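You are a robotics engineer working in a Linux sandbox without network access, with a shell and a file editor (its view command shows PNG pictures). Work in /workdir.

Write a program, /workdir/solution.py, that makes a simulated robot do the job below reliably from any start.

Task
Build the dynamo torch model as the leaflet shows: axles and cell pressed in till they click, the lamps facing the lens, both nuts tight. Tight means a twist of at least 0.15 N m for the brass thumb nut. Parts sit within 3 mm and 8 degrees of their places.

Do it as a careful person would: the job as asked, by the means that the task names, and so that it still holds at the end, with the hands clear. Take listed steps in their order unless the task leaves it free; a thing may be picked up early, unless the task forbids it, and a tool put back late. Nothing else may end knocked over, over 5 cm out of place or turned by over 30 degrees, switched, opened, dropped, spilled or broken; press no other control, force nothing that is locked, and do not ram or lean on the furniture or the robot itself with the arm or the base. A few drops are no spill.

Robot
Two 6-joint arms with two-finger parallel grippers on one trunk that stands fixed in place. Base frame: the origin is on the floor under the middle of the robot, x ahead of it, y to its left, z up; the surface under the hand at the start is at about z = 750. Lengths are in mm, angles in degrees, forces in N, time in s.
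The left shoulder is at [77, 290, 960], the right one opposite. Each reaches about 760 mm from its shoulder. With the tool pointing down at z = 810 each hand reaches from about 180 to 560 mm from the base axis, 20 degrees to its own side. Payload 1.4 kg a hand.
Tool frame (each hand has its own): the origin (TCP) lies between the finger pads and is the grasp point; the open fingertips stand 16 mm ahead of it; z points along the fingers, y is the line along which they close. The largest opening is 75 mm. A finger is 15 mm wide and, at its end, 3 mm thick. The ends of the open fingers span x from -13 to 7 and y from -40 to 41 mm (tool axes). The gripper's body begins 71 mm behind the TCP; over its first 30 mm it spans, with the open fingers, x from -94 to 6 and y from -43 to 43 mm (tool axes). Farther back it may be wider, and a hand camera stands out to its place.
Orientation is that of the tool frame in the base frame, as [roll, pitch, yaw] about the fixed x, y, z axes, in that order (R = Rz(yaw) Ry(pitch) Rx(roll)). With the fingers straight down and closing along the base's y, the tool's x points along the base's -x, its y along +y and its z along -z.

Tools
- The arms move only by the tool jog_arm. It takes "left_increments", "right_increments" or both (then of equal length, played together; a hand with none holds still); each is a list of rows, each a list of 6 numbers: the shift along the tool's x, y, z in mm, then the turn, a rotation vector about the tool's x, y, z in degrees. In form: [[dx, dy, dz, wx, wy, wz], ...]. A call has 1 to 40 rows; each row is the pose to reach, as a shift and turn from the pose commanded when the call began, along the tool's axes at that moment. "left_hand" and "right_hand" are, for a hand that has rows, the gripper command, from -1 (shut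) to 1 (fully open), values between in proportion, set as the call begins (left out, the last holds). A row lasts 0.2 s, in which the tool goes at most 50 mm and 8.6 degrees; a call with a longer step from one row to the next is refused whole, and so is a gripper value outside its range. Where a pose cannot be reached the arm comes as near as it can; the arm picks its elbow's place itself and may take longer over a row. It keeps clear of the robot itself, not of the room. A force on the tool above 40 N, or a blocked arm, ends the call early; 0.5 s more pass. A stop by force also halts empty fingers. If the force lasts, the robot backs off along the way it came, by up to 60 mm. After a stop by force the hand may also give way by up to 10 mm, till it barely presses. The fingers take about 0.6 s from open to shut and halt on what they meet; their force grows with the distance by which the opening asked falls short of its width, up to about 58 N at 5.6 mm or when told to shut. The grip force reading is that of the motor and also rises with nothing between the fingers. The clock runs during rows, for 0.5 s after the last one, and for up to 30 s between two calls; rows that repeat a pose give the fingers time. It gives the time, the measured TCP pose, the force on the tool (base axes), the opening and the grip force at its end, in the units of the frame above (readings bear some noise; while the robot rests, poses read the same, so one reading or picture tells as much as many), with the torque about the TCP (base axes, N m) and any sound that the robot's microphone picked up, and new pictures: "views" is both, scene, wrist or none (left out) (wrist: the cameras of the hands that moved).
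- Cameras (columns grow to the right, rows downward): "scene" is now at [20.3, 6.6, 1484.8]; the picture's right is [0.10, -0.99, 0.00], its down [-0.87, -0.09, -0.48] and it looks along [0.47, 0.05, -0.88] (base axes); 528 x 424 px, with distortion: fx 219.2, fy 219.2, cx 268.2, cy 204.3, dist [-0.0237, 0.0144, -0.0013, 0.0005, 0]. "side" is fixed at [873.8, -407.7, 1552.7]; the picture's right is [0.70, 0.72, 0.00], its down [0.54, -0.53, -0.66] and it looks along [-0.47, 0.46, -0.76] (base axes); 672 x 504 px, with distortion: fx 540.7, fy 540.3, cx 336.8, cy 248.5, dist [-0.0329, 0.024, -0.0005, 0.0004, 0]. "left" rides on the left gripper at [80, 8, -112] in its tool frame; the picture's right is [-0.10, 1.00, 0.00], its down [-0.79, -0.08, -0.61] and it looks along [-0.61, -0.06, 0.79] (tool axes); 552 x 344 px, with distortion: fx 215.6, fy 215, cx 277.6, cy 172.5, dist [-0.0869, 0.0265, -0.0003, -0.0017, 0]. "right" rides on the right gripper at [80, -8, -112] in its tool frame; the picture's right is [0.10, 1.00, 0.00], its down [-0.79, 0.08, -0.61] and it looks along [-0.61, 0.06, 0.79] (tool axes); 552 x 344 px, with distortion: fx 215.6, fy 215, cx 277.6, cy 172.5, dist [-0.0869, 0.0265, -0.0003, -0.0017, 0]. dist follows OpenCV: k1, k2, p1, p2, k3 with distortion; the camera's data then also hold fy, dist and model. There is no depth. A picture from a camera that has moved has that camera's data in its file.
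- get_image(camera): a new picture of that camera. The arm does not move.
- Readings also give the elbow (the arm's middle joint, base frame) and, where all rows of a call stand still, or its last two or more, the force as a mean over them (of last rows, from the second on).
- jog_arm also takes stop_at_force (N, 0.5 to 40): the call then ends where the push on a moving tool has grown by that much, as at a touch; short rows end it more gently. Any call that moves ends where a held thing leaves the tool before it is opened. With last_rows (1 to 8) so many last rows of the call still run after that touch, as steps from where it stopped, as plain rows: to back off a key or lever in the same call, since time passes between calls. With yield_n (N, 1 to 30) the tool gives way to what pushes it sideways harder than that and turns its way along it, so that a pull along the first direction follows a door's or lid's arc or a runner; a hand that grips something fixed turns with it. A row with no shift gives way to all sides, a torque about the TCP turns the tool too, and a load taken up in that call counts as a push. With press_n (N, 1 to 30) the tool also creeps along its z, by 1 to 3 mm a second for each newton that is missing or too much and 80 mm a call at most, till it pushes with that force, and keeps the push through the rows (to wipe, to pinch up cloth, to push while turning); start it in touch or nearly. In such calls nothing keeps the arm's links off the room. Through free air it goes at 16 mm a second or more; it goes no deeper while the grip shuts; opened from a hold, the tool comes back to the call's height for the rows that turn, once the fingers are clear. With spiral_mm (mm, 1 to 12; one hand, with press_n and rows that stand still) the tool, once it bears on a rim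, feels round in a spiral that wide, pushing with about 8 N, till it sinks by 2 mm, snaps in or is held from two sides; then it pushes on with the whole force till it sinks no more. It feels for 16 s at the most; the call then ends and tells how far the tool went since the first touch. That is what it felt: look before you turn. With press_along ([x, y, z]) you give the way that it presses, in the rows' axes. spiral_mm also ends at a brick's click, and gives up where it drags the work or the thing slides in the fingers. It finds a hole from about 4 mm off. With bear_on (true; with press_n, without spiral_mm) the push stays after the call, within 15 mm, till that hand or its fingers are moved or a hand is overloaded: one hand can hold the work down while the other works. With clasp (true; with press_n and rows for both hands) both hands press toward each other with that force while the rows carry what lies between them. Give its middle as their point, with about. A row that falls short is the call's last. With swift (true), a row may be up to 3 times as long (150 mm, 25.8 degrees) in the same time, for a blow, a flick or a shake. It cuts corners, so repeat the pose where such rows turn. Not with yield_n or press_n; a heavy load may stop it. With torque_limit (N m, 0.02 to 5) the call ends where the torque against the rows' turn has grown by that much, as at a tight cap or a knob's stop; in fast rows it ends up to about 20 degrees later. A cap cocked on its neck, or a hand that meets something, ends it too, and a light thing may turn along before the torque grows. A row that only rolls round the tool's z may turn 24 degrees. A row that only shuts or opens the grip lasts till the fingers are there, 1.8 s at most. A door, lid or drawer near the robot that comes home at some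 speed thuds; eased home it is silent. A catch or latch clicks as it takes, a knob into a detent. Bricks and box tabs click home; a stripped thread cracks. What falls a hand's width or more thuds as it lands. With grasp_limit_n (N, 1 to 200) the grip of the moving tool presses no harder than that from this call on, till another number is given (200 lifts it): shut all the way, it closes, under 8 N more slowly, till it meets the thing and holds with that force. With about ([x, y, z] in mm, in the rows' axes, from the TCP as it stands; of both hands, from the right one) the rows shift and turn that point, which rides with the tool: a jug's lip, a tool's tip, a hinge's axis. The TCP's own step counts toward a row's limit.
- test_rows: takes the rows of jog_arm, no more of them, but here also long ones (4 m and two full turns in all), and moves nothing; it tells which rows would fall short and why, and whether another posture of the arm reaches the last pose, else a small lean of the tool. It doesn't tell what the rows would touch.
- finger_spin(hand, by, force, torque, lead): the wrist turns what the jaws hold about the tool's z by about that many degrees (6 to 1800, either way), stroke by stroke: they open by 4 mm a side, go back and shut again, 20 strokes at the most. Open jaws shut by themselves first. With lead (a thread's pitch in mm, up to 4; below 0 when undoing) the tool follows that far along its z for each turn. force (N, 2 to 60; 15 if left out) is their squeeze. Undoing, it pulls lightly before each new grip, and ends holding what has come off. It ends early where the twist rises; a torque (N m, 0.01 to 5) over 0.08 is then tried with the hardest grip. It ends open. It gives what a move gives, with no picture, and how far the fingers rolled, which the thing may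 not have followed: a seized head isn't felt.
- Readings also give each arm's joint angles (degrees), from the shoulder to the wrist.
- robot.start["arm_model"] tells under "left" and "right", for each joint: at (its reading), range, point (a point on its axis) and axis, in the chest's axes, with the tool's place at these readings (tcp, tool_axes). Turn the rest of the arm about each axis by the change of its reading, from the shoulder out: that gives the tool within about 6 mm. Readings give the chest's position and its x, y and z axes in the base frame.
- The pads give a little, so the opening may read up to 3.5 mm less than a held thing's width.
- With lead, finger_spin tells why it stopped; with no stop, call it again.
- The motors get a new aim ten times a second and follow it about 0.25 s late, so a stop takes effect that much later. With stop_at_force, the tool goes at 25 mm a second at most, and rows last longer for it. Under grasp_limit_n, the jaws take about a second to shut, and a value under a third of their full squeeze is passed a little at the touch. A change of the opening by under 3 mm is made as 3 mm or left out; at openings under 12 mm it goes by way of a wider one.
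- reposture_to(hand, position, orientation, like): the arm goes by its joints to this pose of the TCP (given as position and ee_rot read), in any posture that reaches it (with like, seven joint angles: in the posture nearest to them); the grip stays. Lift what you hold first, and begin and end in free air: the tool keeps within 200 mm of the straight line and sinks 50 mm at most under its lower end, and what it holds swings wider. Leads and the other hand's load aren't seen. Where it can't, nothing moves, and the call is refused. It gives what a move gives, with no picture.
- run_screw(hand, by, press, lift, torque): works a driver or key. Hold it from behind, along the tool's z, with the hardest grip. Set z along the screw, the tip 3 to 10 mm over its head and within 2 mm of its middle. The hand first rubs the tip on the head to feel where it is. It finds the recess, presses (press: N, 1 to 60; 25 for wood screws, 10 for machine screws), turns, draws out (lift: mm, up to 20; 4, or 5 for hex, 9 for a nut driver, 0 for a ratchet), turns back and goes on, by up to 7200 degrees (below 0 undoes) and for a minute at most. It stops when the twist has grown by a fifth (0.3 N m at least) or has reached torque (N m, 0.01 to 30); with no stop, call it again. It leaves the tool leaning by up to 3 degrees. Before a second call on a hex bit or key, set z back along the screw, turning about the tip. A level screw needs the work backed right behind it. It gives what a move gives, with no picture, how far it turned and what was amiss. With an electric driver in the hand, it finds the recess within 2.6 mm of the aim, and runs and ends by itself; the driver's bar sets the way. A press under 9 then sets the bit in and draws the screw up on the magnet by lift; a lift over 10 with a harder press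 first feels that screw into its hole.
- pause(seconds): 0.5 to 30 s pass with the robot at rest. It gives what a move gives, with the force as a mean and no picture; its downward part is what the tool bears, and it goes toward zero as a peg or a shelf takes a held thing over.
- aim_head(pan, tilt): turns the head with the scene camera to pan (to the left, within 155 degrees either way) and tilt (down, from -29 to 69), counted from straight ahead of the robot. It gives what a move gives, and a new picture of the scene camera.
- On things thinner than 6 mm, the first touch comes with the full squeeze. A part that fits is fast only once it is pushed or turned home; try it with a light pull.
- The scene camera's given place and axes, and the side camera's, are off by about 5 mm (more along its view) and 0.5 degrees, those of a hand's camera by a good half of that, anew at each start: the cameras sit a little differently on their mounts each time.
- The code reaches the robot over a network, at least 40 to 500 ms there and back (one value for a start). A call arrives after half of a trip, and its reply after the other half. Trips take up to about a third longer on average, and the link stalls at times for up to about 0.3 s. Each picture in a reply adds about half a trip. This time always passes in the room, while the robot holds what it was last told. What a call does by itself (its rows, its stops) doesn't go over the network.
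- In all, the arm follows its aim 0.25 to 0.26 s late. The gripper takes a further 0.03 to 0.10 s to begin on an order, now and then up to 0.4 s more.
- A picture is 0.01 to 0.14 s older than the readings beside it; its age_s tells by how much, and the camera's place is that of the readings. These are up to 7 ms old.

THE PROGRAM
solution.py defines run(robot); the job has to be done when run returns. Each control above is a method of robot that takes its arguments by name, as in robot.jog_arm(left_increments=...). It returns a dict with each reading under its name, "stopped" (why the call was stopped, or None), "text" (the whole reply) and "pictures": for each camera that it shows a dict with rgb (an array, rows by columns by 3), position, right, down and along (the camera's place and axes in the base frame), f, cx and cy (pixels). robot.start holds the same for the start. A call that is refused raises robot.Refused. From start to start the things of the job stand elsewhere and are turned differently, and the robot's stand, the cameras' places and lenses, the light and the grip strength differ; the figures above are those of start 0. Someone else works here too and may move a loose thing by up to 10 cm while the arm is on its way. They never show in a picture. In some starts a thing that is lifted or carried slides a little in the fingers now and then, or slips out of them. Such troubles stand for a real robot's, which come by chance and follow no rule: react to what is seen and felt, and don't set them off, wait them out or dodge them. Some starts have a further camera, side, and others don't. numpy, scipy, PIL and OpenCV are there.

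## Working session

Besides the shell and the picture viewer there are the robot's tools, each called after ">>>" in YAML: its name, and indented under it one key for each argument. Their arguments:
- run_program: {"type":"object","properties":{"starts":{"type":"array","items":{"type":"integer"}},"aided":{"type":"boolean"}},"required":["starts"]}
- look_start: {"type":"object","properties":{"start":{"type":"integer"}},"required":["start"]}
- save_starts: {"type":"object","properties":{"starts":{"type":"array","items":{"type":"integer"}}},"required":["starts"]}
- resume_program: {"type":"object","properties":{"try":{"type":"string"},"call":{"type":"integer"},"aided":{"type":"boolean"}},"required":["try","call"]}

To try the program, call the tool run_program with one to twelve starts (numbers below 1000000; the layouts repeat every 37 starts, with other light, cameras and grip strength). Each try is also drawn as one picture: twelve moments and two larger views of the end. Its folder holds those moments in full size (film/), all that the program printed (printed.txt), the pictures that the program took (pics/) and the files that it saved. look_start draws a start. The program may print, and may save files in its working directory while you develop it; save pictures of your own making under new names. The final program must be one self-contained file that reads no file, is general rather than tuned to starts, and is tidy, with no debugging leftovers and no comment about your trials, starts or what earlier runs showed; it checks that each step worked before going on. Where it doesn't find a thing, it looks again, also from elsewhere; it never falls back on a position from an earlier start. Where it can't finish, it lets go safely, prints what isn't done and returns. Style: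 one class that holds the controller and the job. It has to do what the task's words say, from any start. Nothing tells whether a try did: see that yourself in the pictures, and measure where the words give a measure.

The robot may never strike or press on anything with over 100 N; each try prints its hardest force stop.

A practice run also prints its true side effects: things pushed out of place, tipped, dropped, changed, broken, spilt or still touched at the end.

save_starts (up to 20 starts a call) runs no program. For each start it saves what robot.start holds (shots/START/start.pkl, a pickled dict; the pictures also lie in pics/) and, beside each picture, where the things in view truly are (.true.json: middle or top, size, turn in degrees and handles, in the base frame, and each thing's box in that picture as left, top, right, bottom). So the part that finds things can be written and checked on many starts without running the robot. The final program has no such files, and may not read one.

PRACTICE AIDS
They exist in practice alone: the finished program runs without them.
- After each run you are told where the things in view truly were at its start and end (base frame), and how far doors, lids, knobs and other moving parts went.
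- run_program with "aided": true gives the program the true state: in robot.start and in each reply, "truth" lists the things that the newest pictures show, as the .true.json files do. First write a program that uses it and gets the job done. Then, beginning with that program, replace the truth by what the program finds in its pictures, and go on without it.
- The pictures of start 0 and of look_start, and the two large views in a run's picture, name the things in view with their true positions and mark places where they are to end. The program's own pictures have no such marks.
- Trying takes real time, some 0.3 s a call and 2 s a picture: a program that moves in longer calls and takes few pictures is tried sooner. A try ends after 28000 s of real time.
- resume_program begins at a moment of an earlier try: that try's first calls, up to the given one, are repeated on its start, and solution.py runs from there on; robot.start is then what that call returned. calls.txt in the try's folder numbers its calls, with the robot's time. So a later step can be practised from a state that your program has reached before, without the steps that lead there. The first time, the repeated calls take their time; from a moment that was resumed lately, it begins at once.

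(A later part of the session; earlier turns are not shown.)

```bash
        """Lets go of the held part, which rests in a pose, and draws the hand up."""
        arm, part = self.arms[hand], self.arms[hand].part
        self.ease(hand)
        part.pose, part.hand, part.failures, arm.part = pose, None, 0, None
        self.set_jaws(hand, part.width + JAW_ROOM - 2)
        self.map_room()
        self.rise(hand, 45)

    def set_down(self, way):
        """Stands the held part on the board."""
        hand, part = way.hand, way.part
        self.travel(hand, shifted(way.end @ inverse(part.grip), 20 * Z))
        self.check_grip(hand, self.look(hand))
        if self.sink(hand, way.end, 12)[2] > 10:
            raise Setback(f"the {part.kind.name} could not be set down")
        part.checked = False
        self.release(hand, way.end)

    # ------------------------------------------------------------ feeling a part into its seat

    def offset(self, hand, seat):
        """How far the held part is from a seat."""
        return gap(self.tool(hand) @ self.arms[hand].part.grip, seat)

    def steer(self, hand, step):
        """Nudges the held part."""
        tool, grip = self.tool(hand), self.arms[hand].part.grip
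        self.move_by(hand, gap(nudge(tool @ grip, step) @ inverse(grip), tool), 2)

    def sink(self, hand, goal, depth=3):
        """Lowers the held part to a depth under a pose, or till it lands lightly; returns how far off it is."""
        arm, after = self.arms[hand], self.offset(hand, goal)
        while after[2] > -depth:
            before, free = after, arm.strain[2] > -4
            way = np.clip(before[2] - 7, 2, 6 if free else 2.5)
            self.steer(hand, -way * UP_WAY - 0.7 * free * before * SIDE_WAYS)
            after = self.offset(hand, goal)
            if before[2] - after[2] > 0.6 * way and after[2] > 1:
                arm.strain = np.zeros(6)
            elif before[2] - after[2] < 0.5 and arm.strain[2] < (-4 if after[2] < 2 else -9):
                self.note("landed", offset=after, force=self.reply[hand + "_wrist_force"], strain=arm.strain)
                break
        return after

    def slide(self, hand, seat):
        """Pushes the held part down its guide, giving way sideways, till it stops; returns how far off its seat it is."""
        arm, after = self.arms[hand], self.offset(hand, seat)
        while after[2] > -7:
            before = after
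            way = np.clip(before[2] / 2, 2.5, 6 if arm.strain[2] > -3 else 2.5)
            self.steer(hand, -way * UP_WAY - 0.4 * np.r_[arm.strain[:2], 0, before[3:]])
            after = self.offset(hand, seat)
            if before[2] - after[2] < 0.5 and arm.strain[2] < (-5.5 if after[2] < 2 else -7):
                break
        self.note("slid", offset=after, force=self.reply[hand + "_wrist_force"], strain=arm.strain)
        return after

    def wiggle(self, hand, twist):
        """Lifts the held part off a ledge and lets it down again slowly, swinging it from side to side."""
        self.ease(hand, 6)
        tool, grip = self.tool(hand), self.arms[hand].part.grip
        swings = [swing * np.r_[way, 0, 0, 0, twist] for way in arc(4.5, 0, 400, 9) for swing in (1, 1, -1, -1)]
        steps = np.array(swings + [np.zeros(6)]) - np.outer(np.linspace(0, 8, 37), UP_WAY)
        poses = [nudge(tool @ grip, step) @ inverse(grip) for step in steps]
        self.send(hand, forward(self.arms[hand].chain, self.motors_for(hand, poses))[0])

    def correct_grip(self, hand, height):
        """The held part has landed higher than it should: the camera took it for nearer than it is."""
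        arm, tool = self.arms[hand], self.tool(hand)
        sight = unit((tool @ arm.part.grip)[:3, 3] - (tool @ arm.mount)[:3, 3])
        shift = -height * (sight * sight[2] + 0.1 * Z) / (sight[2] ** 2 + 0.1)
        arm.part.grip = inverse(tool) @ shifted(tool @ arm.part.grip, shift)

    def engage(self, hand, seat, lean, step):
        """Feels for the way in: where the held part lands on the rim, it is lifted and tried at the likeliest place."""
        rim, scale = shifted(seat, lean + step.travel * Z), np.array([1, 1, 0, 0, 0, np.radians(step.span)])
        guesses = GUESSES * (scale > 0)
        chance, catches = np.ones(len(guesses)), np.exp(-length(guesses[:, None] - guesses) ** 4)
        for count in range(8):
            aim = guesses[np.argmax(catches @ chance)] / np.maximum(scale, 1e-6)
            height = self.sink(hand, nudge(rim, aim))[2]
            if height < -2.5:
                self.note("engaged", offset=self.offset(hand, rim), count=count)
                height = self.slide(hand, seat)[2] - step.travel
                if height < -min(7, 0.55 * step.travel) or step.click:
                    return True
            if height > 7:
                break
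            self.correct_grip(hand, height / (count + 1))
            chance *= 1 - 0.8 * np.exp(-length(guesses - self.offset(hand, rim) * scale) ** 4)
            self.ease(hand, 11)
        return False

    def click_in(self, hand, seat):
        """Pushes the held part down, ever harder, till it clicks, and leaves it upright."""
        for _ in range(16):
            if self.clicked or self.reply[hand + "_wrist_force"][2] > 33:
                break
            self.steer(hand, -3 * UP_WAY - 0.3 * self.offset(hand, seat) * SIDE_WAYS)
        self.note("landed", offset=self.offset(hand, seat), force=self.reply[hand + "_wrist_force"], strain=self.arms[hand].strain)
        self.ease(hand, -2)
        for _ in range(2):
            self.steer(hand, -0.7 * self.offset(hand, seat) * SIDE_WAYS)
        return self.clicked

    def push_home(self, hand, seat, step):
        """Brings an engaged part to the end of its travel, past ledges and stop pins; tells whether it got there."""
        if step.click:
            return self.click_in(hand, seat)
        for _ in range(5):
            if self.offset(hand, seat)[2] > 3:
                self.wiggle(hand, 5 * (step.kind is LEVER))
                self.slide(hand, seat)
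        return -6.5 < self.offset(hand, seat)[2] <= 3

    def check_lean(self, hand, axle):
        """Measures how an axle leans, as it can rock in its socket; returns the shift of its top."""
        views = []
        for _ in range(2):
            view = self.look_at(hand, carry(axle.pose, 54 * Z), 185, views, around=self.around(axle))
            if view is not None:
                before = self.case
                self.check_case(view)
                for earlier in views:
                    move_view(earlier, self.case @ inverse(before))
                views.append(view)
        upright, around = self.case @ axle.step.seat, self.around(axle)
        offsets = make_grid((0, 0), (10, 10), 1).reshape(-1, 3)
        scores = scan(views, AXLE_END, upright, offsets, around, 1.3) - 0.012 * length(offsets)
        guess = nudge(upright, np.r_[0, 0, 0, np.degrees(np.cross(Z, offsets[scores.argmax()]) / 50)])
        fit = fit_shape(views, AXLE.shape, guess, (0.3, 0.3, 0.01, 2, 2, 0.01), around, (2, 2, 2))
        self.note("lean", fit=fit, views=views, around=around, axle=axle)
        axle.pose = fit.pose
        return (carry(axle.pose, 54 * Z) - carry(upright, 54 * Z)) * (1, 1, 0)

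    def insert(self, way, step):
        """Brings the held part over its seat, feels it in and lets go of it."""
        hand, part, place = way.hand, way.part, inverse(self.case) @ way.end
        axles = [other.part for other in self.steps if other.kind is AXLE and other.done
                 and length(gap(other.seat, step.seat)[:2]) < 1]
        lean = sum(self.check_lean(hand, axle) for axle in axles) + 0 * Z
        self.travel(hand, shifted(self.case @ place @ inverse(part.grip), (step.travel + 12) * Z))
        view = self.look(hand)
        self.check_grip(hand, view)
        self.check_case(view)
        seat, self.clicked = self.case @ place, False
        part.failures += 0.4
        if not (self.engage(hand, seat, lean, step) and self.push_home(hand, seat, step)):
            self.ease(hand)
            self.rise(hand, step.travel + 15 - self.offset(hand, seat)[2])
            raise Setback(f"the {part.kind.name} did not go in")
        self.note("pressed", miss=self.offset(hand, seat))
        for axle in axles:
            axle.pose = self.case @ axle.step.seat
        part.step, step.part = step, part
        self.release(hand, seat)

    def check_seated(self, step):
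        """Looks whether a part that was let go sits in its place; one that is seen elsewhere is loose again."""
        part, kind, views = step.part, step.kind, []
        hand, spread = part.way.hand, (0.5, 0.5, 6, 1, 1, 2) if kind is not AXLE else (0.5, 0.5, 4, 3, 3, 2)
        for count in (0, 3):
            for view in self.close_ups(hand, kind, part.pose, self.around(part), count) or [self.look(hand)]:
                before = self.case
                self.check_case(view)
                for earlier in views:
                    move_view(earlier, self.case @ inverse(before))
                views.append(view)
            fit = refine(views, kind, part.pose, self.around(part), spread)
            self.note("verify", part=part, fit=fit, view=views[-1], around=self.around(part))
            if fit.merit > 0.55 and abs(gap(fit.pose, part.pose)[2]) < 2.5:
                return
        seat, part.step, step.part = part.pose, None, None
        if fit.merit > 0.55 and gap(fit.pose, seat)[2] > 3:
            part.pose = fit.pose
            raise Setback(f"the {kind.name} is not down in its seat")
        self.lose(part)
        self.locate(views)
        if part.pose is not None and length((carry(part.pose, kind.middle) - carry(seat, kind.middle))[:2]) > 5:
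            raise Setback(f"the {kind.name} has left its seat")
        part.pose, part.step, part.checked, step.part = seat, step, True, part
        self.map_room()

    # ------------------------------------------------------------ tightening the nuts

    def plan_strokes(self, axis):
        """The hand and its poses, from the start of a stroke to its end, for turning a nut as far as can be at a time."""
        plans = []
        for hand, arm in self.arms.items():
            for pitch in (0, 8, -8, 16, -16, 24, -24, 32):
                grip = frame(11 * Z, turn(Y * pitch) @ DOWN) @ frame((0, 0, 3 - FINGERTIP))
                poses = axis @ frames(np.zeros(3), spin(Z, np.arange(0, -720, -5.0))) @ grip
                free = np.minimum(*(joint_room(arm.chain, arm.errors, shifted(poses[:72], z * Z)) for z in (0, 30))) > 4
                free &= clearance(self.maps, arm.chain, poses[:72], hand_points(40), TIGHT) > 0
                first, count = longest_run(free)
                plans.append((min(count, 26) + count / 20 - abs(pitch) / 2 - 99 * (count < 8), hand, poses[first:first + count]))
        merit, hand, poses = max(plans, key=lambda plan: plan[0])
        if merit < -50:
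            raise Setback("the nut is out of reach")
        return hand, poses

    def swing(self, hand, poses, **options):
        arm = self.arms[hand]
        self.follow(hand, motor_angles(arm.chain, arm.errors, poses), **options)

    def twist(self, hand, axis):
        """The torque with which the hand turns clockwise about an upright axis."""
        lever = (self.tool(hand)[:3, 3] - axis[:3, 3]) / 1000
        return self.reply[hand + "_ft_torque"][2] + np.cross(lever, self.reply[hand + "_wrist_force"])[2]

    def wind_up(self, hand, axis):
        """Turns a nut that has come down on the cover on in small steps; returns the greatest twist that it held."""
        twists = [0.0, 0.0]
        while len(twists) < 22 and min(twists[-2:]) < AIMED_TWIST:
            tool = self.tool(hand)
            self.move_by(hand, gap(nudge(tool, -2 * ROUND_WAY, axis[:3, 3]), tool), 3)
            twists.append(self.twist(hand, axis))
        self.note("twists", twists=twists)
        self.ease(hand)
        return np.minimum(twists[1:], twists[:-1]).max()

    def tighten(self, step):
        """Screws a nut down, stroke by stroke, till it holds the twist."""
        part, place = step.part, shifted(step.seat, -THREAD * Z)
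        self.map_room(part)
        hand, poses = self.plan_strokes(self.case @ place)
        poses = inverse(self.case) @ poses
        self.map_room()
        self.make_way(hand)
        self.set_jaws(hand, 38)
        self.travel(hand, shifted(self.case @ poses[0], 30 * Z))
        self.check_case(self.look(hand))
        axis, poses, turned, down, twist = self.case @ place, self.case @ poses, 0, False, 0.0
        self.glide(hand, poses[0], stop_at_force=25)
        while twist < TIGHT_TWIST and turned < 4500:
            self.settle(hand, poses[0], 1.2, 1.5, 4)
            self.set_jaws(hand, 0)
            if not 20 < self.opening(hand) < 27:
                self.set_jaws(hand, 38)
                raise Setback("the nut was not caught")
            if down:
                twist, down, turned = self.wind_up(hand, axis), False, turned + 300
            else:
                self.swing(hand, shifted(poses, -2 * Z), torque_limit=0.25)
                down, turned = bool(self.reply["stopped"]), turned + 5 * len(poses)
            self.set_jaws(hand, 38)
            if twist < TIGHT_TWIST:
                self.swing(hand, poses[length(turn_of(inverse(self.tool(hand)) @ poses)).argmin()::-1])
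        part.pose = axis
        self.rise(hand, 45)
        view = self.look(hand)
        self.check_case(view)
        fit = refine([view], NUT, part.pose, self.around(part), (0.2, 0.2, 4, 0.1, 0.1, 1))
        self.note("verify", part=part, fit=fit, view=view, around=self.around(part))
        if twist < TIGHT_TWIST or fit.merit > 0.55 and gap(fit.pose, part.pose)[2] > 2.5:
            raise Setback("the nut is not tight")

E
cat > src/k_main.py <<'E'
    # ------------------------------------------------------------ the job

    def prepare(self):
        self.take_stock(self.get_bearings())

    def fit_part(self, step):
        """Does one step of the leaflet, from whatever state an earlier try has left."""
        if self.case_lost:
            self.find_case_again()
        for _ in range(4):
            if step.part is None:
                if not any(arm.part for arm in self.arms.values()):
                    self.update_stock(step.kind)
                way = self.plan(step)
                if way.part.hand is None:
                    self.pick(way)
                if way.seats:
                    self.insert(way, step)
                else:
                    self.set_down(way)
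        if step.part is None:
            raise Setback(f"the {step.kind.name} did not get to its seat")
        self.check_seated(step)
        if step.kind is NUT:
            self.tighten(step)
        step.done = True

    def draw_back(self):
        """Takes the hands clear of whatever they touch."""
        for hand, arm in self.arms.items():
            if self.tool(hand)[2, 3] < 900:
                self.ease(hand)
                if arm.part is None:
                    self.set_jaws(hand, max(self.opening(hand) + 4, 16))
                self.rise(hand, 30)
        if self.case is not None:
            self.map_room()

    def persist(self, action, *arguments):
        """Tries an action again and again, in ever more varied ways; tells whether it worked."""
        for self.setbacks in range(14):
            try:
                if self.setbacks:
                    self.draw_back()
                action(*arguments)
                return True
            except (Setback, self.robot.Refused) as trouble:
                print(f"Setback: {trouble}")
                self.note("setback", trouble=trouble)
        return False

    def clear_hands(self):
        """Sets down what is still held and parks both arms."""
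        for hand, arm in self.arms.items():
            if arm.part is not None:
                self.set_down(self.way_out(arm.part))
        for hand in HANDS if self.case is not None else ():
            self.travel(hand, self.park_pose(hand))

    def way_out(self, part):
        """The best move that sets a held part down anywhere."""
        hand, ways = HANDS.index(part.hand), []
        for pose in (self.resting_place(part.kind) for _ in range(30)):
            if pose is not None:
                rest = self.rate(part.kind, pose, 40)
                ways.append((rest.merits[hand, part.way.index], rest.poses[hand, part.way.index]))
        merit, end = max(ways, key=lambda way: way[0], default=(-np.inf, None))
        if merit == -np.inf:
            raise Setback(f"no room to set the {part.kind.name} down")
        return Record(hand=part.hand, part=part, end=end)

    def build(self):
        if self.persist(self.prepare):
            for step in self.steps:
                if not self.persist(self.fit_part, step):
                    break
        self.persist(self.clear_hands)
        undone = [step.kind.name for step in self.steps if not step.done]
        print("Not done: " + ", ".join(undone) if undone else "The torch is built.")
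E
cat > src/z_note.py <<'E'

    def note(self, what, **facts):
        pass
E
sed -i 's/\[step(\*e) for e in LEAFLET\]/[make_step(*e) for e in LEAFLET]/' devrun.py; python -c "exec(open('build.py').read()); exec(build())"; wc -l core.py
```

```text
2162 core.py
```

```bash
cd /workdir && ls && wc -l src/*.py && cat src/a_geometry.py src/b_arm.py
```

```text
__pycache__
ba0.py
ba1.py
ba2.py
build.py
cal.pkl
casefit.py
core.py
crop.py
cu.py
dev.py
devjob.py
devrun.py
e1.py
ed.py
geo.py
grid.py
head30.py
kin1.py
lib.py
mean_left.pkl
mean_right.pkl
mont.py
o1.txt
o2.txt
pics
plot.py
pm.py
rect.py
runs
shots
solution.py
src
start0
t1.py
t10.py
t11.py
t12.py
t13.py
t14.py
t15.py
t16.py
t17.py
t18.py
t19.py
t2.py
t20.py
t21.py
t22.py
t23.py
t24.py
t25.py
t26.py
t27.py
t28.py
t29.py
t3.py
t30.py
t31.py
t32.py
t33.py
t34.py
t4.py
t40.py
t41.py
t42.py
t43.py
t44.py
t45.py
t46.py
t47.py
t48.py
t49.py
t5.py
t50.py
t51.py
t52.py
t53.py
t54.py
t55.py
t56.py
t57.py
t58.py
t59.py
t6.py
t60.py
t61.py
t7.py
t8.py
t9.py
tab.py
tab2.py
v
   250 src/a_geometry.py
   151 src/b_arm.py
   115 src/c_fit.py
   201 src/d_models.py
    64 src/e_find.py
    98 src/f_space.py
   235 src/g_parts.py
    99 src/g_plan.py
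   345 src/h_robot.py
   148 src/i_stock.py
   374 src/j_job.py
    79 src/k_main.py
     3 src/z_note.py
  2162 total
"""Builds the dynamo torch model with two arms, guided by their wrist cameras."""
from types import SimpleNamespace as Record

import cv2
import numpy as np
from scipy.optimize import least_squares
from scipy.spatial.transform import Rotation

X, Y, Z = np.eye(3)


# ---------------------------------------------------------------- rigid frames (mm, degrees)

def turn(vector):
    """Rotation matrix of a rotation vector."""
    return cv2.Rodrigues(np.radians(np.asarray(vector, float)))[0]


def turn_of(matrix):
    """Rotation vector of a rotation matrix."""
    return Rotation.from_matrix(matrix[..., :3, :3]).as_rotvec(degrees=True)


def frame(place=(0, 0, 0), axes=None):
    pose = np.eye(4)
    pose[:3, 3] = place
    if axes is not None:
        pose[:3, :3] = axes
    return pose


def flat(x, y, z, yaw=0.0):
    """An upright frame, turned about the vertical."""
    return frame((x, y, z), turn(Z * yaw))


def inverse(pose):
    return frame(-pose[:3, 3] @ pose[:3, :3], pose[:3, :3].T)


def carry(pose, points):
    """Points of a frame in the frame's parent."""
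    return np.asarray(points, float) @ pose[:3, :3].T + pose[:3, 3]


def nudge(pose, step, pivot=None):
    """The pose shifted by step[:3] and turned by step[3:] about the pivot, in the parent's axes."""
    pivot = pose[:3, 3] if pivot is None else pivot
    axes = turn(step[3:])
    return frame(axes @ (pose[:3, 3] - pivot) + pivot + step[:3], axes @ pose[:3, :3])


def gap(goal, pose):
    """The step that nudges pose to goal."""
    return np.r_[goal[:3, 3] - pose[:3, 3], turn_of(goal[:3, :3] @ pose[:3, :3].T)]


def length(vector):
    return np.linalg.norm(vector, axis=-1)


def unit(vector):
    return vector / np.maximum(length(vector), 1e-9)[..., None]


def heading(vector):
    return np.degrees(np.arctan2(vector[1], vector[0]))


def wrap(angle, period=360.0):
    return (angle + period / 2) % period - period / 2


def angle_between(a, b):
    return np.degrees(np.arccos(np.clip(unit(a) @ unit(b), -1, 1)))


# ---------------------------------------------------------------- shapes: outlines raised to prisms

def circle(radius, x=0.0, y=0.0):
    angle = np.linspace(0, 2 * np.pi, 4 * int(3.5 + radius / 5), endpoint=False)
    radius *= 1 + (np.pi / len(angle)) ** 2 / 3
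    return np.c_[x + radius * np.cos(angle), y + radius * np.sin(angle)]


def oblong(x0, x1, y0, y1, corner=0.0):
    """A rectangle with rounded corners, counter-clockwise from the (x1, y0) corner."""
    points = []
    for k, (x, y) in enumerate(((x1 - corner, y0 + corner), (x1 - corner, y1 - corner),
                                (x0 + corner, y1 - corner), (x0 + corner, y0 + corner))):
        angle = np.radians(90 * k - 90 + np.linspace(0, 90, 6 if corner else 1))
        points += list(np.c_[x + corner * np.cos(angle), y + corner * np.sin(angle)])
    return np.array(points)


def prism(outline, z0, z1, colour, holes=(), pose=None, spacing=2.0):
    """A counter-clockwise outline with holes, raised from z0 to z1, and sample points along its rims."""
    loops = [np.asarray(outline, float)] + [np.asarray(hole, float)[::-1] for hole in holes]
    start = np.vstack(loops)
    side = np.vstack([np.roll(loop, -1, 0) - loop for loop in loops])
    before = np.vstack([loop - np.roll(loop, 1, 0) for loop in loops])
    counts = np.maximum(1, np.round(length(side) / spacing)).astype(int)
    index = np.repeat(np.arange(len(start)), counts)
    share = np.concatenate([(np.arange(n) + 0.5) / n for n in counts])
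    rim = start[index] + side[index] * share[:, None]
    return Record(pose=np.eye(4) if pose is None else pose, start=start, side=side, before=before,
                  low=np.r_[start.min(0), z0], high=np.r_[start.max(0), z1], colour=colour,
                  rim=rim, tangent=unit(side)[index], spacing=spacing,
                  breaks=np.cumsum([len(loop) for loop in loops])[:-1])


def cross2(a, b):
    return a[..., 0] * b[..., 1] - a[..., 1] * b[..., 0]


def placed(shape, pose):
    """The prisms of a shape, each with its pose in the world."""
    return [(solid, pose @ solid.pose) for solid in shape]


def rebased(shape, pose):
    """The same shape in a frame in which its own has this pose."""
    return [Record(**{**vars(solid), "pose": pose @ solid.pose}) for solid in shape]


def blocked(solid, pose, eyes, points, margin):
    """For each eye and each point: whether the box round a solid, grown by a margin, lies between them."""
    start, end = carry(inverse(pose), eyes)[:, None], carry(inverse(pose), points)
    a, b = ((side - start) / (end - start + 1e-9) for side in (solid.low - margin, solid.high + margin))
    return np.maximum(np.minimum(a, b).max(-1), 0) < np.minimum(np.maximum(a, b).min(-1), 1)


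def cast(solids, eye, rays):
    """For each ray: the distance to the first solid that it meets, that solid's index and the surface normal."""
    reach = np.full(len(rays), np.inf)
    which = np.full(len(rays), -1)
    normal = np.zeros((len(rays), 3))
    for number, (solid, pose) in enumerate(solids):
        axes = pose[:3, :3]
        origin = (eye - pose[:3, 3]) @ axes
        local = rays @ axes + 1e-9
        a, b = (solid.low - origin) / local, (solid.high - origin) / local
        enter, leave = np.minimum(a, b).max(1), np.maximum(a, b).min(1)
        index = np.flatnonzero((enter <= leave) & (leave > 0) & (enter < reach))
        if not len(index):
            continue
        local = local[index]
        offset = solid.start - origin[:2]
        facing = cross2(offset, solid.side) < 0
        best, face = np.full(len(index), np.inf), np.zeros((len(index), 3))
        if facing.any():
            side, corner = solid.side[facing], offset[facing]
            slant = cross2(local[:, None], side)
            far = cross2(corner, side) / slant
            along = cross2(corner, local[:, None]) / slant
            height = origin[2] + far * local[:, 2:]
            far[(far < 0) | (along < 0) | (along > 1) | (height < solid.low[2]) | (height > solid.high[2])] = np.inf
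            best = far.min(1)
            face[:, :2] = unit(side)[far.argmin(1)][:, ::-1] * (1, -1)
        if not solid.low[2] <= origin[2] <= solid.high[2]:
            above = origin[2] > solid.high[2]
            far = (b if above else a)[index, 2]
            spot = (local[:, :2] * far[:, None])[:, None] - offset
            straddle = (spot[..., 1] >= 0) != (spot[..., 1] >= solid.side[:, 1])
            left = (cross2(solid.side, spot) > 0) == (solid.side[:, 1] > 0)
            cap = ((straddle & left).sum(1) % 2 == 1) & (far > 0) & (far < best)
            best[cap], face[cap] = far[cap], Z if above else -Z
        nearer = best < reach[index]
        index = index[nearer]
        reach[index], which[index], normal[index] = best[nearer], number, face[nearer] @ axes.T
    return reach, which, normal


def outline_points(solid, pose, eye):
    """Points and directions along the edges of a prism that can show from the eye."""
    origin = (eye - pose[:3, 3]) @ pose[:3, :3]
    facing = cross2(solid.tangent, solid.rim - origin[:2]) > 0
    points, tangents = [], []
    for z, cap in ((solid.low[2], origin[2] < solid.low[2]), (solid.high[2], origin[2] > solid.high[2])):
        shown = facing | cap
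        points.append(np.c_[solid.rim[shown], np.full(shown.sum(), z)])
        tangents.append(np.c_[solid.tangent[shown], np.zeros(shown.sum())])
    offset = solid.start - origin[:2]
    corners = solid.start[(cross2(offset, solid.side) < 0) != (cross2(offset, solid.before) < 0)]
    count = max(1, round((solid.high[2] - solid.low[2]) / solid.spacing))
    for z in solid.low[2] + (np.arange(count) + 0.5) / count * (solid.high[2] - solid.low[2]):
        points.append(np.c_[corners, np.full(len(corners), z)])
        tangents.append(np.tile(Z, (len(corners), 1)))
    return carry(pose, np.vstack(points)), np.vstack(tangents) @ pose[:3, :3].T


# ---------------------------------------------------------------- cameras

def make_view(picture):
    """A picture with its lens and the pose that the robot gives for it."""
    axes = Rotation.from_matrix(np.array([picture["right"], picture["down"], picture["along"]], float).T)
    return Record(rgb=np.ascontiguousarray(picture["rgb"]), gain=np.ones(3, np.float32),
                  pose=frame(picture["position"], axes.as_matrix()),
                  focal=np.array([picture["f"], picture.get("fy", picture["f"])], float),
                  centre=np.array([picture["cx"], picture["cy"]], float),
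                  dist=np.array(picture.get("dist", np.zeros(5)), float), hidden=None, solids=[])


def move_view(view, move):
    view.pose, view.solids = move @ view.pose, [(solid, move @ pose) for solid, pose in view.solids]


def distort(view, plain):
    k1, k2, p1, p2, k3 = view.dist
    x, y = plain[..., 0], plain[..., 1]
    r2 = x * x + y * y
    gain = 1 + r2 * (k1 + r2 * (k2 + r2 * k3))
    return np.stack([x * gain + 2 * p1 * x * y + p2 * (r2 + 2 * x * x),
                     y * gain + p1 * (r2 + 2 * y * y) + 2 * p2 * x * y], -1)


def project(view, points):
    local = (points - view.pose[:3, 3]) @ view.pose[:3, :3]
    plain = np.clip(local[..., :2] / np.maximum(local[..., 2:], 1.0), -3, 3)
    return distort(view, plain) * view.focal + view.centre


def rays_of(view, pixels):
    seen = (np.asarray(pixels, float) - view.centre) / view.focal
    plain = seen.copy()
    for _ in range(6):
        plain += seen - distort(view, plain)
    return unit(np.concatenate([plain, np.ones_like(plain[..., :1])], -1)) @ view.pose[:3, :3].T


def on_level(view, pixels, z):
    """Where the rays through the pixels meet the height z."""
    rays, eye = rays_of(view, pixels), view.pose[:3, 3]
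    return eye + rays * ((z - eye[2]) / np.minimum(rays[..., 2:], -1e-3))


def in_sight(view, pixels, border=2):
    """Which pixels lie in the picture and aren't covered by the hand."""
    rows, columns = view.rgb.shape[:2]
    u, v = np.round(pixels[..., 0]).astype(int), np.round(pixels[..., 1]).astype(int)
    inside = (u >= border) & (u < columns - border) & (v >= border) & (v < rows - border)
    if view.hidden is not None:
        inside &= ~view.hidden[np.clip(v, 0, rows - 1), np.clip(u, 0, columns - 1)]
    return inside


def sample(view, pixels):
    """The balanced colours at a two-dimensional array of pixels."""
    pixels = pixels.astype(np.float32)
    return cv2.remap(view.rgb, pixels, None, cv2.INTER_LINEAR, borderMode=cv2.BORDER_REPLICATE) * view.gain


# ---------------------------------------------------------------- arm kinematics

DOWN = np.diag([-1.0, 1.0, -1.0])
MOVING_JOINTS = [0, 1, 3, 4, 5, 6]
SQUARE_POSTURE = np.array([0.0, 0.0, 90.0, 90.0, 90.0, 0.0])


def spin(axis, angles):
    """Rotation matrices about one unit axis for an array of angles."""
    angles = np.radians(np.asarray(angles, float))[..., None, None]
    cross = np.cross(np.eye(3), axis)
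    return np.eye(3) + np.sin(angles) * cross + (1 - np.cos(angles)) * (cross @ cross)


def frames(places, axes):
    poses = np.zeros(np.broadcast_shapes(places.shape[:-1], axes.shape[:-2]) + (4, 4))
    poses[..., :3, :3], poses[..., :3, 3], poses[..., 3, 3] = axes, places, 1
    return poses


def forward(chain, angles):
    """The tool's pose at these joint angles, with each joint's point and axis."""
    moved, points, axes = np.eye(4), [], []
    for k, (point, axis) in enumerate(zip(chain.points, chain.axes)):
        about = spin(axis, angles[..., k] - chain.angles[k])
        moved = moved @ frames(point - about @ point, about)
        points.append(moved[..., :3, :3] @ point + moved[..., :3, 3])
        axes.append(moved[..., :3, :3] @ axis)
    return moved @ chain.tool, np.stack(points, -2), np.stack(axes, -2)


def make_chain(start, hand):
    """An arm's joints in the base frame, brought to the square posture, with the lengths that its inverse needs."""
    model, chest = start["arm_model"][hand], np.array(start["chest position"], float)
    at, limits, points, axes = (np.array(model[key], float)[MOVING_JOINTS] for key in ("at", "range", "point", "axis"))
    given = Record(angles=at, points=points + chest, axes=unit(axes),
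                   tool=frame(chest + model["tcp"], Rotation.from_matrix(np.array(model["tool_axes"]).T).as_matrix()))
    tool, points, axes = forward(given, SQUARE_POSTURE)
    points[:, 1], points[2, 0] = points[0, 1], points[1, 0]
    wrist = np.array([points[3, 0], points[0, 1], points[4, 2]])
    points[5] = wrist
    limits[2, 0] = heading((points[3] - points[2])[::2]) + 10
    return Record(angles=SQUARE_POSTURE, points=points, axes=np.round(axes), limits=limits,
                  tool=frame((tool[0, 3], points[0, 1], tool[2, 3]), DOWN),
                  wrist=(wrist - tool[:3, 3]) * (-1, 0, -1))


def backward(chain, poses):
    """The joint angles for tool poses; a pose out of reach gives angles beyond the limits."""
    base, shoulder, elbow, bend = chain.points[:4]
    wrist = poses[..., :3, :3] @ chain.wrist + poses[..., :3, 3] - base
    swing = np.degrees(np.arctan2(wrist[..., 1], wrist[..., 0]))
    m = spin(Z, -swing) @ poses[..., :3, :3] @ DOWN
    pitch = np.arctan2(m[..., 0, 2], m[..., 2, 2])
    drop = bend[2] - chain.points[5, 2]
    out = length(wrist[..., :2]) + base[0] - shoulder[0] + drop * np.sin(pitch)
    up = wrist[..., 2] + base[2] - shoulder[2] + drop * np.cos(pitch)
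    upper, fore = length(elbow - shoulder), length(bend - elbow)
    cosine = (out ** 2 + up ** 2 - upper ** 2 - fore ** 2) / (2 * upper * fore)
    fold = np.arccos(np.clip(cosine, -1, 1))
    lift = np.arctan2(out, up) - np.arctan2(fore * np.sin(fold), upper + fore * np.cos(fold))
    kink = np.arctan2(bend[2] - elbow[2], bend[0] - elbow[0])
    return np.stack([swing * chain.axes[0, 2], np.degrees(lift), np.degrees(fold + kink),
                     np.degrees(pitch - lift - fold - kink) + 180,
                     90 - np.degrees(np.arcsin(np.clip(m[..., 1, 2], -1, 1))) * chain.axes[4, 0],
                     np.degrees(np.arctan2(m[..., 1, 0], m[..., 1, 1])) * chain.axes[5, 2]], -1)


# An arm's errors: its joints' zeros, their give under the arm's weight, the camera's mount, the arm's foot, the
# shift that makes up for the zeros in the trimmed posture (it fades as the arm stretches) and the first joint's play.
ZEROS, GIVE, MOUNT, FOOT = (slice(k, k + 6) for k in range(0, 24, 6))
TRIM, FADE, PLAY = slice(24, 27), 27, 28
USUAL_ERRORS = np.array([0, 0, .4, 0, 0, 0, 0, .05, -.02, .26, .26, 0] + [0] * 12 + [0, 0, -0.9, 27, 0.08])
ERROR_SPREAD = np.array([1, 1, 1, 3, 3, 3, .01, .04, .08, .25, .3, .01, 3, 3, 3, .3, .3, .3,
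                         10, 10, 5, .4, .5, .6, 1.7, 1.7, 1.7, 3, .04])
TRIMMED_POSTURE = np.array([0.0, 32.0, 124.0, 24.0, 90.0, 0.0])
LINK_MASSES = np.array([0.8, 1.0, 0.4, 0.8])
LINKS_CARRIED = np.arange(6)[:, None] <= np.array([1, 2, 3, 5])


def sag(chain, errors, angles):
    """By how much the links' angles differ from the motors'."""
    tool, points, axes = forward(chain, angles)
    middles = np.stack([points[..., 1:3, :].mean(-2), points[..., 2:4, :].mean(-2), points[..., 4, :],
                        tool[..., :3, :] @ (-30, 0, -80, 1)], -2)
    moment = ((middles[..., None, :, :] - points[..., None, :]) * (LINKS_CARRIED * LINK_MASSES)[..., None]).sum(-2)
    return errors[ZEROS] + errors[GIVE] * (np.cross(moment, -0.00981 * Z) * axes).sum(-1)


def trim(chain, errors, angles=None):
    """The shift of the tool that comes on top of the joints' errors."""
    tools = forward(chain, TRIMMED_POSTURE + np.outer((0, 1), sag(chain, errors, TRIMMED_POSTURE)))[0]
    shift = tools[0, :3, 3] - tools[1, :3, 3] + errors[TRIM]
    if angles is None:
        return shift
    shoulder, elbow, wrist = np.moveaxis(forward(chain, angles)[1][..., 1:4, :], -2, 0)
    fold = length(np.cross(unit(elbow - shoulder), unit(wrist - elbow)))
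    return shift * np.minimum(1, errors[FADE] * fold / (np.abs(unit(wrist - shoulder) @ shift) + 1e-6))[..., None]


def shifted(poses, shift):
    return frames(poses[..., :3, 3] + shift, poses[..., :3, :3])


def foot_of(errors):
    return nudge(np.eye(4), errors[FOOT], np.array([350.0, 0.0, 780.0]))


def true_tool(chain, errors, angles, slack=0.0):
    """Where the tool truly is at these motor angles; slack is the side (-1 to 1) that the first motor pushed last."""
    links = angles + sag(chain, errors, angles) - np.multiply.outer(slack * errors[PLAY], np.eye(6)[0])
    return foot_of(errors) @ shifted(forward(chain, links)[0], trim(chain, errors, angles))


def motor_angles(chain, errors, poses):
    """The motor angles that truly bring the tool to the poses."""
    poses, shift = inverse(foot_of(errors)) @ poses, trim(chain, errors)
    for _ in range(6):
        links = backward(chain, shifted(poses, -shift))
        angles = links - sag(chain, errors, links - errors[ZEROS])
        shift, before = trim(chain, errors, angles), shift
        if np.abs(shift - before).max() < 0.05:
            break
    return angles


def joint_room(chain, errors, poses):
    """By how many degrees the poses stay within the joints' limits, both as they are and as they are read."""
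    poses = inverse(foot_of(errors)) @ poses
    angles = np.stack([backward(chain, poses), backward(chain, shifted(poses, -trim(chain, errors))) - errors[ZEROS]])
    return np.minimum(angles - chain.limits[:, 0], chain.limits[:, 1] - angles).min((0, -1))


def sighting_misses(chain, errors, mount, sightings):
    """How far each sighting of a landmark puts it from its place."""
    angles, slack, seen, places = (np.array([vars(s)[key] for s in sightings])
                                   for key in ("angles", "slack", "seen", "place"))
    implied = true_tool(chain, errors, angles, slack) @ nudge(mount, errors[MOUNT]) @ seen
    return np.c_[implied[:, :3, 3] - places[:, :3, 3], turn_of(places[:, :3, :3].swapaxes(1, 2) @ implied[:, :3, :3])]


def fit_errors(chain, errors, mount, sightings):
    """The arm's errors that best explain its camera's sightings of landmarks."""
    def residuals(scaled):
        misses = sighting_misses(chain, USUAL_ERRORS + scaled * ERROR_SPREAD, mount, sightings)
        misses = (misses / [0.5, 0.5, 0.4, 0.4, 0.15, 0.12]).ravel()
        return np.r_[misses / (1 + (misses / 3) ** 2) ** 0.25, scaled]

    return USUAL_ERRORS + least_squares(residuals, (errors - USUAL_ERRORS) / ERROR_SPREAD, max_nfev=20).x * ERROR_SPREAD
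```

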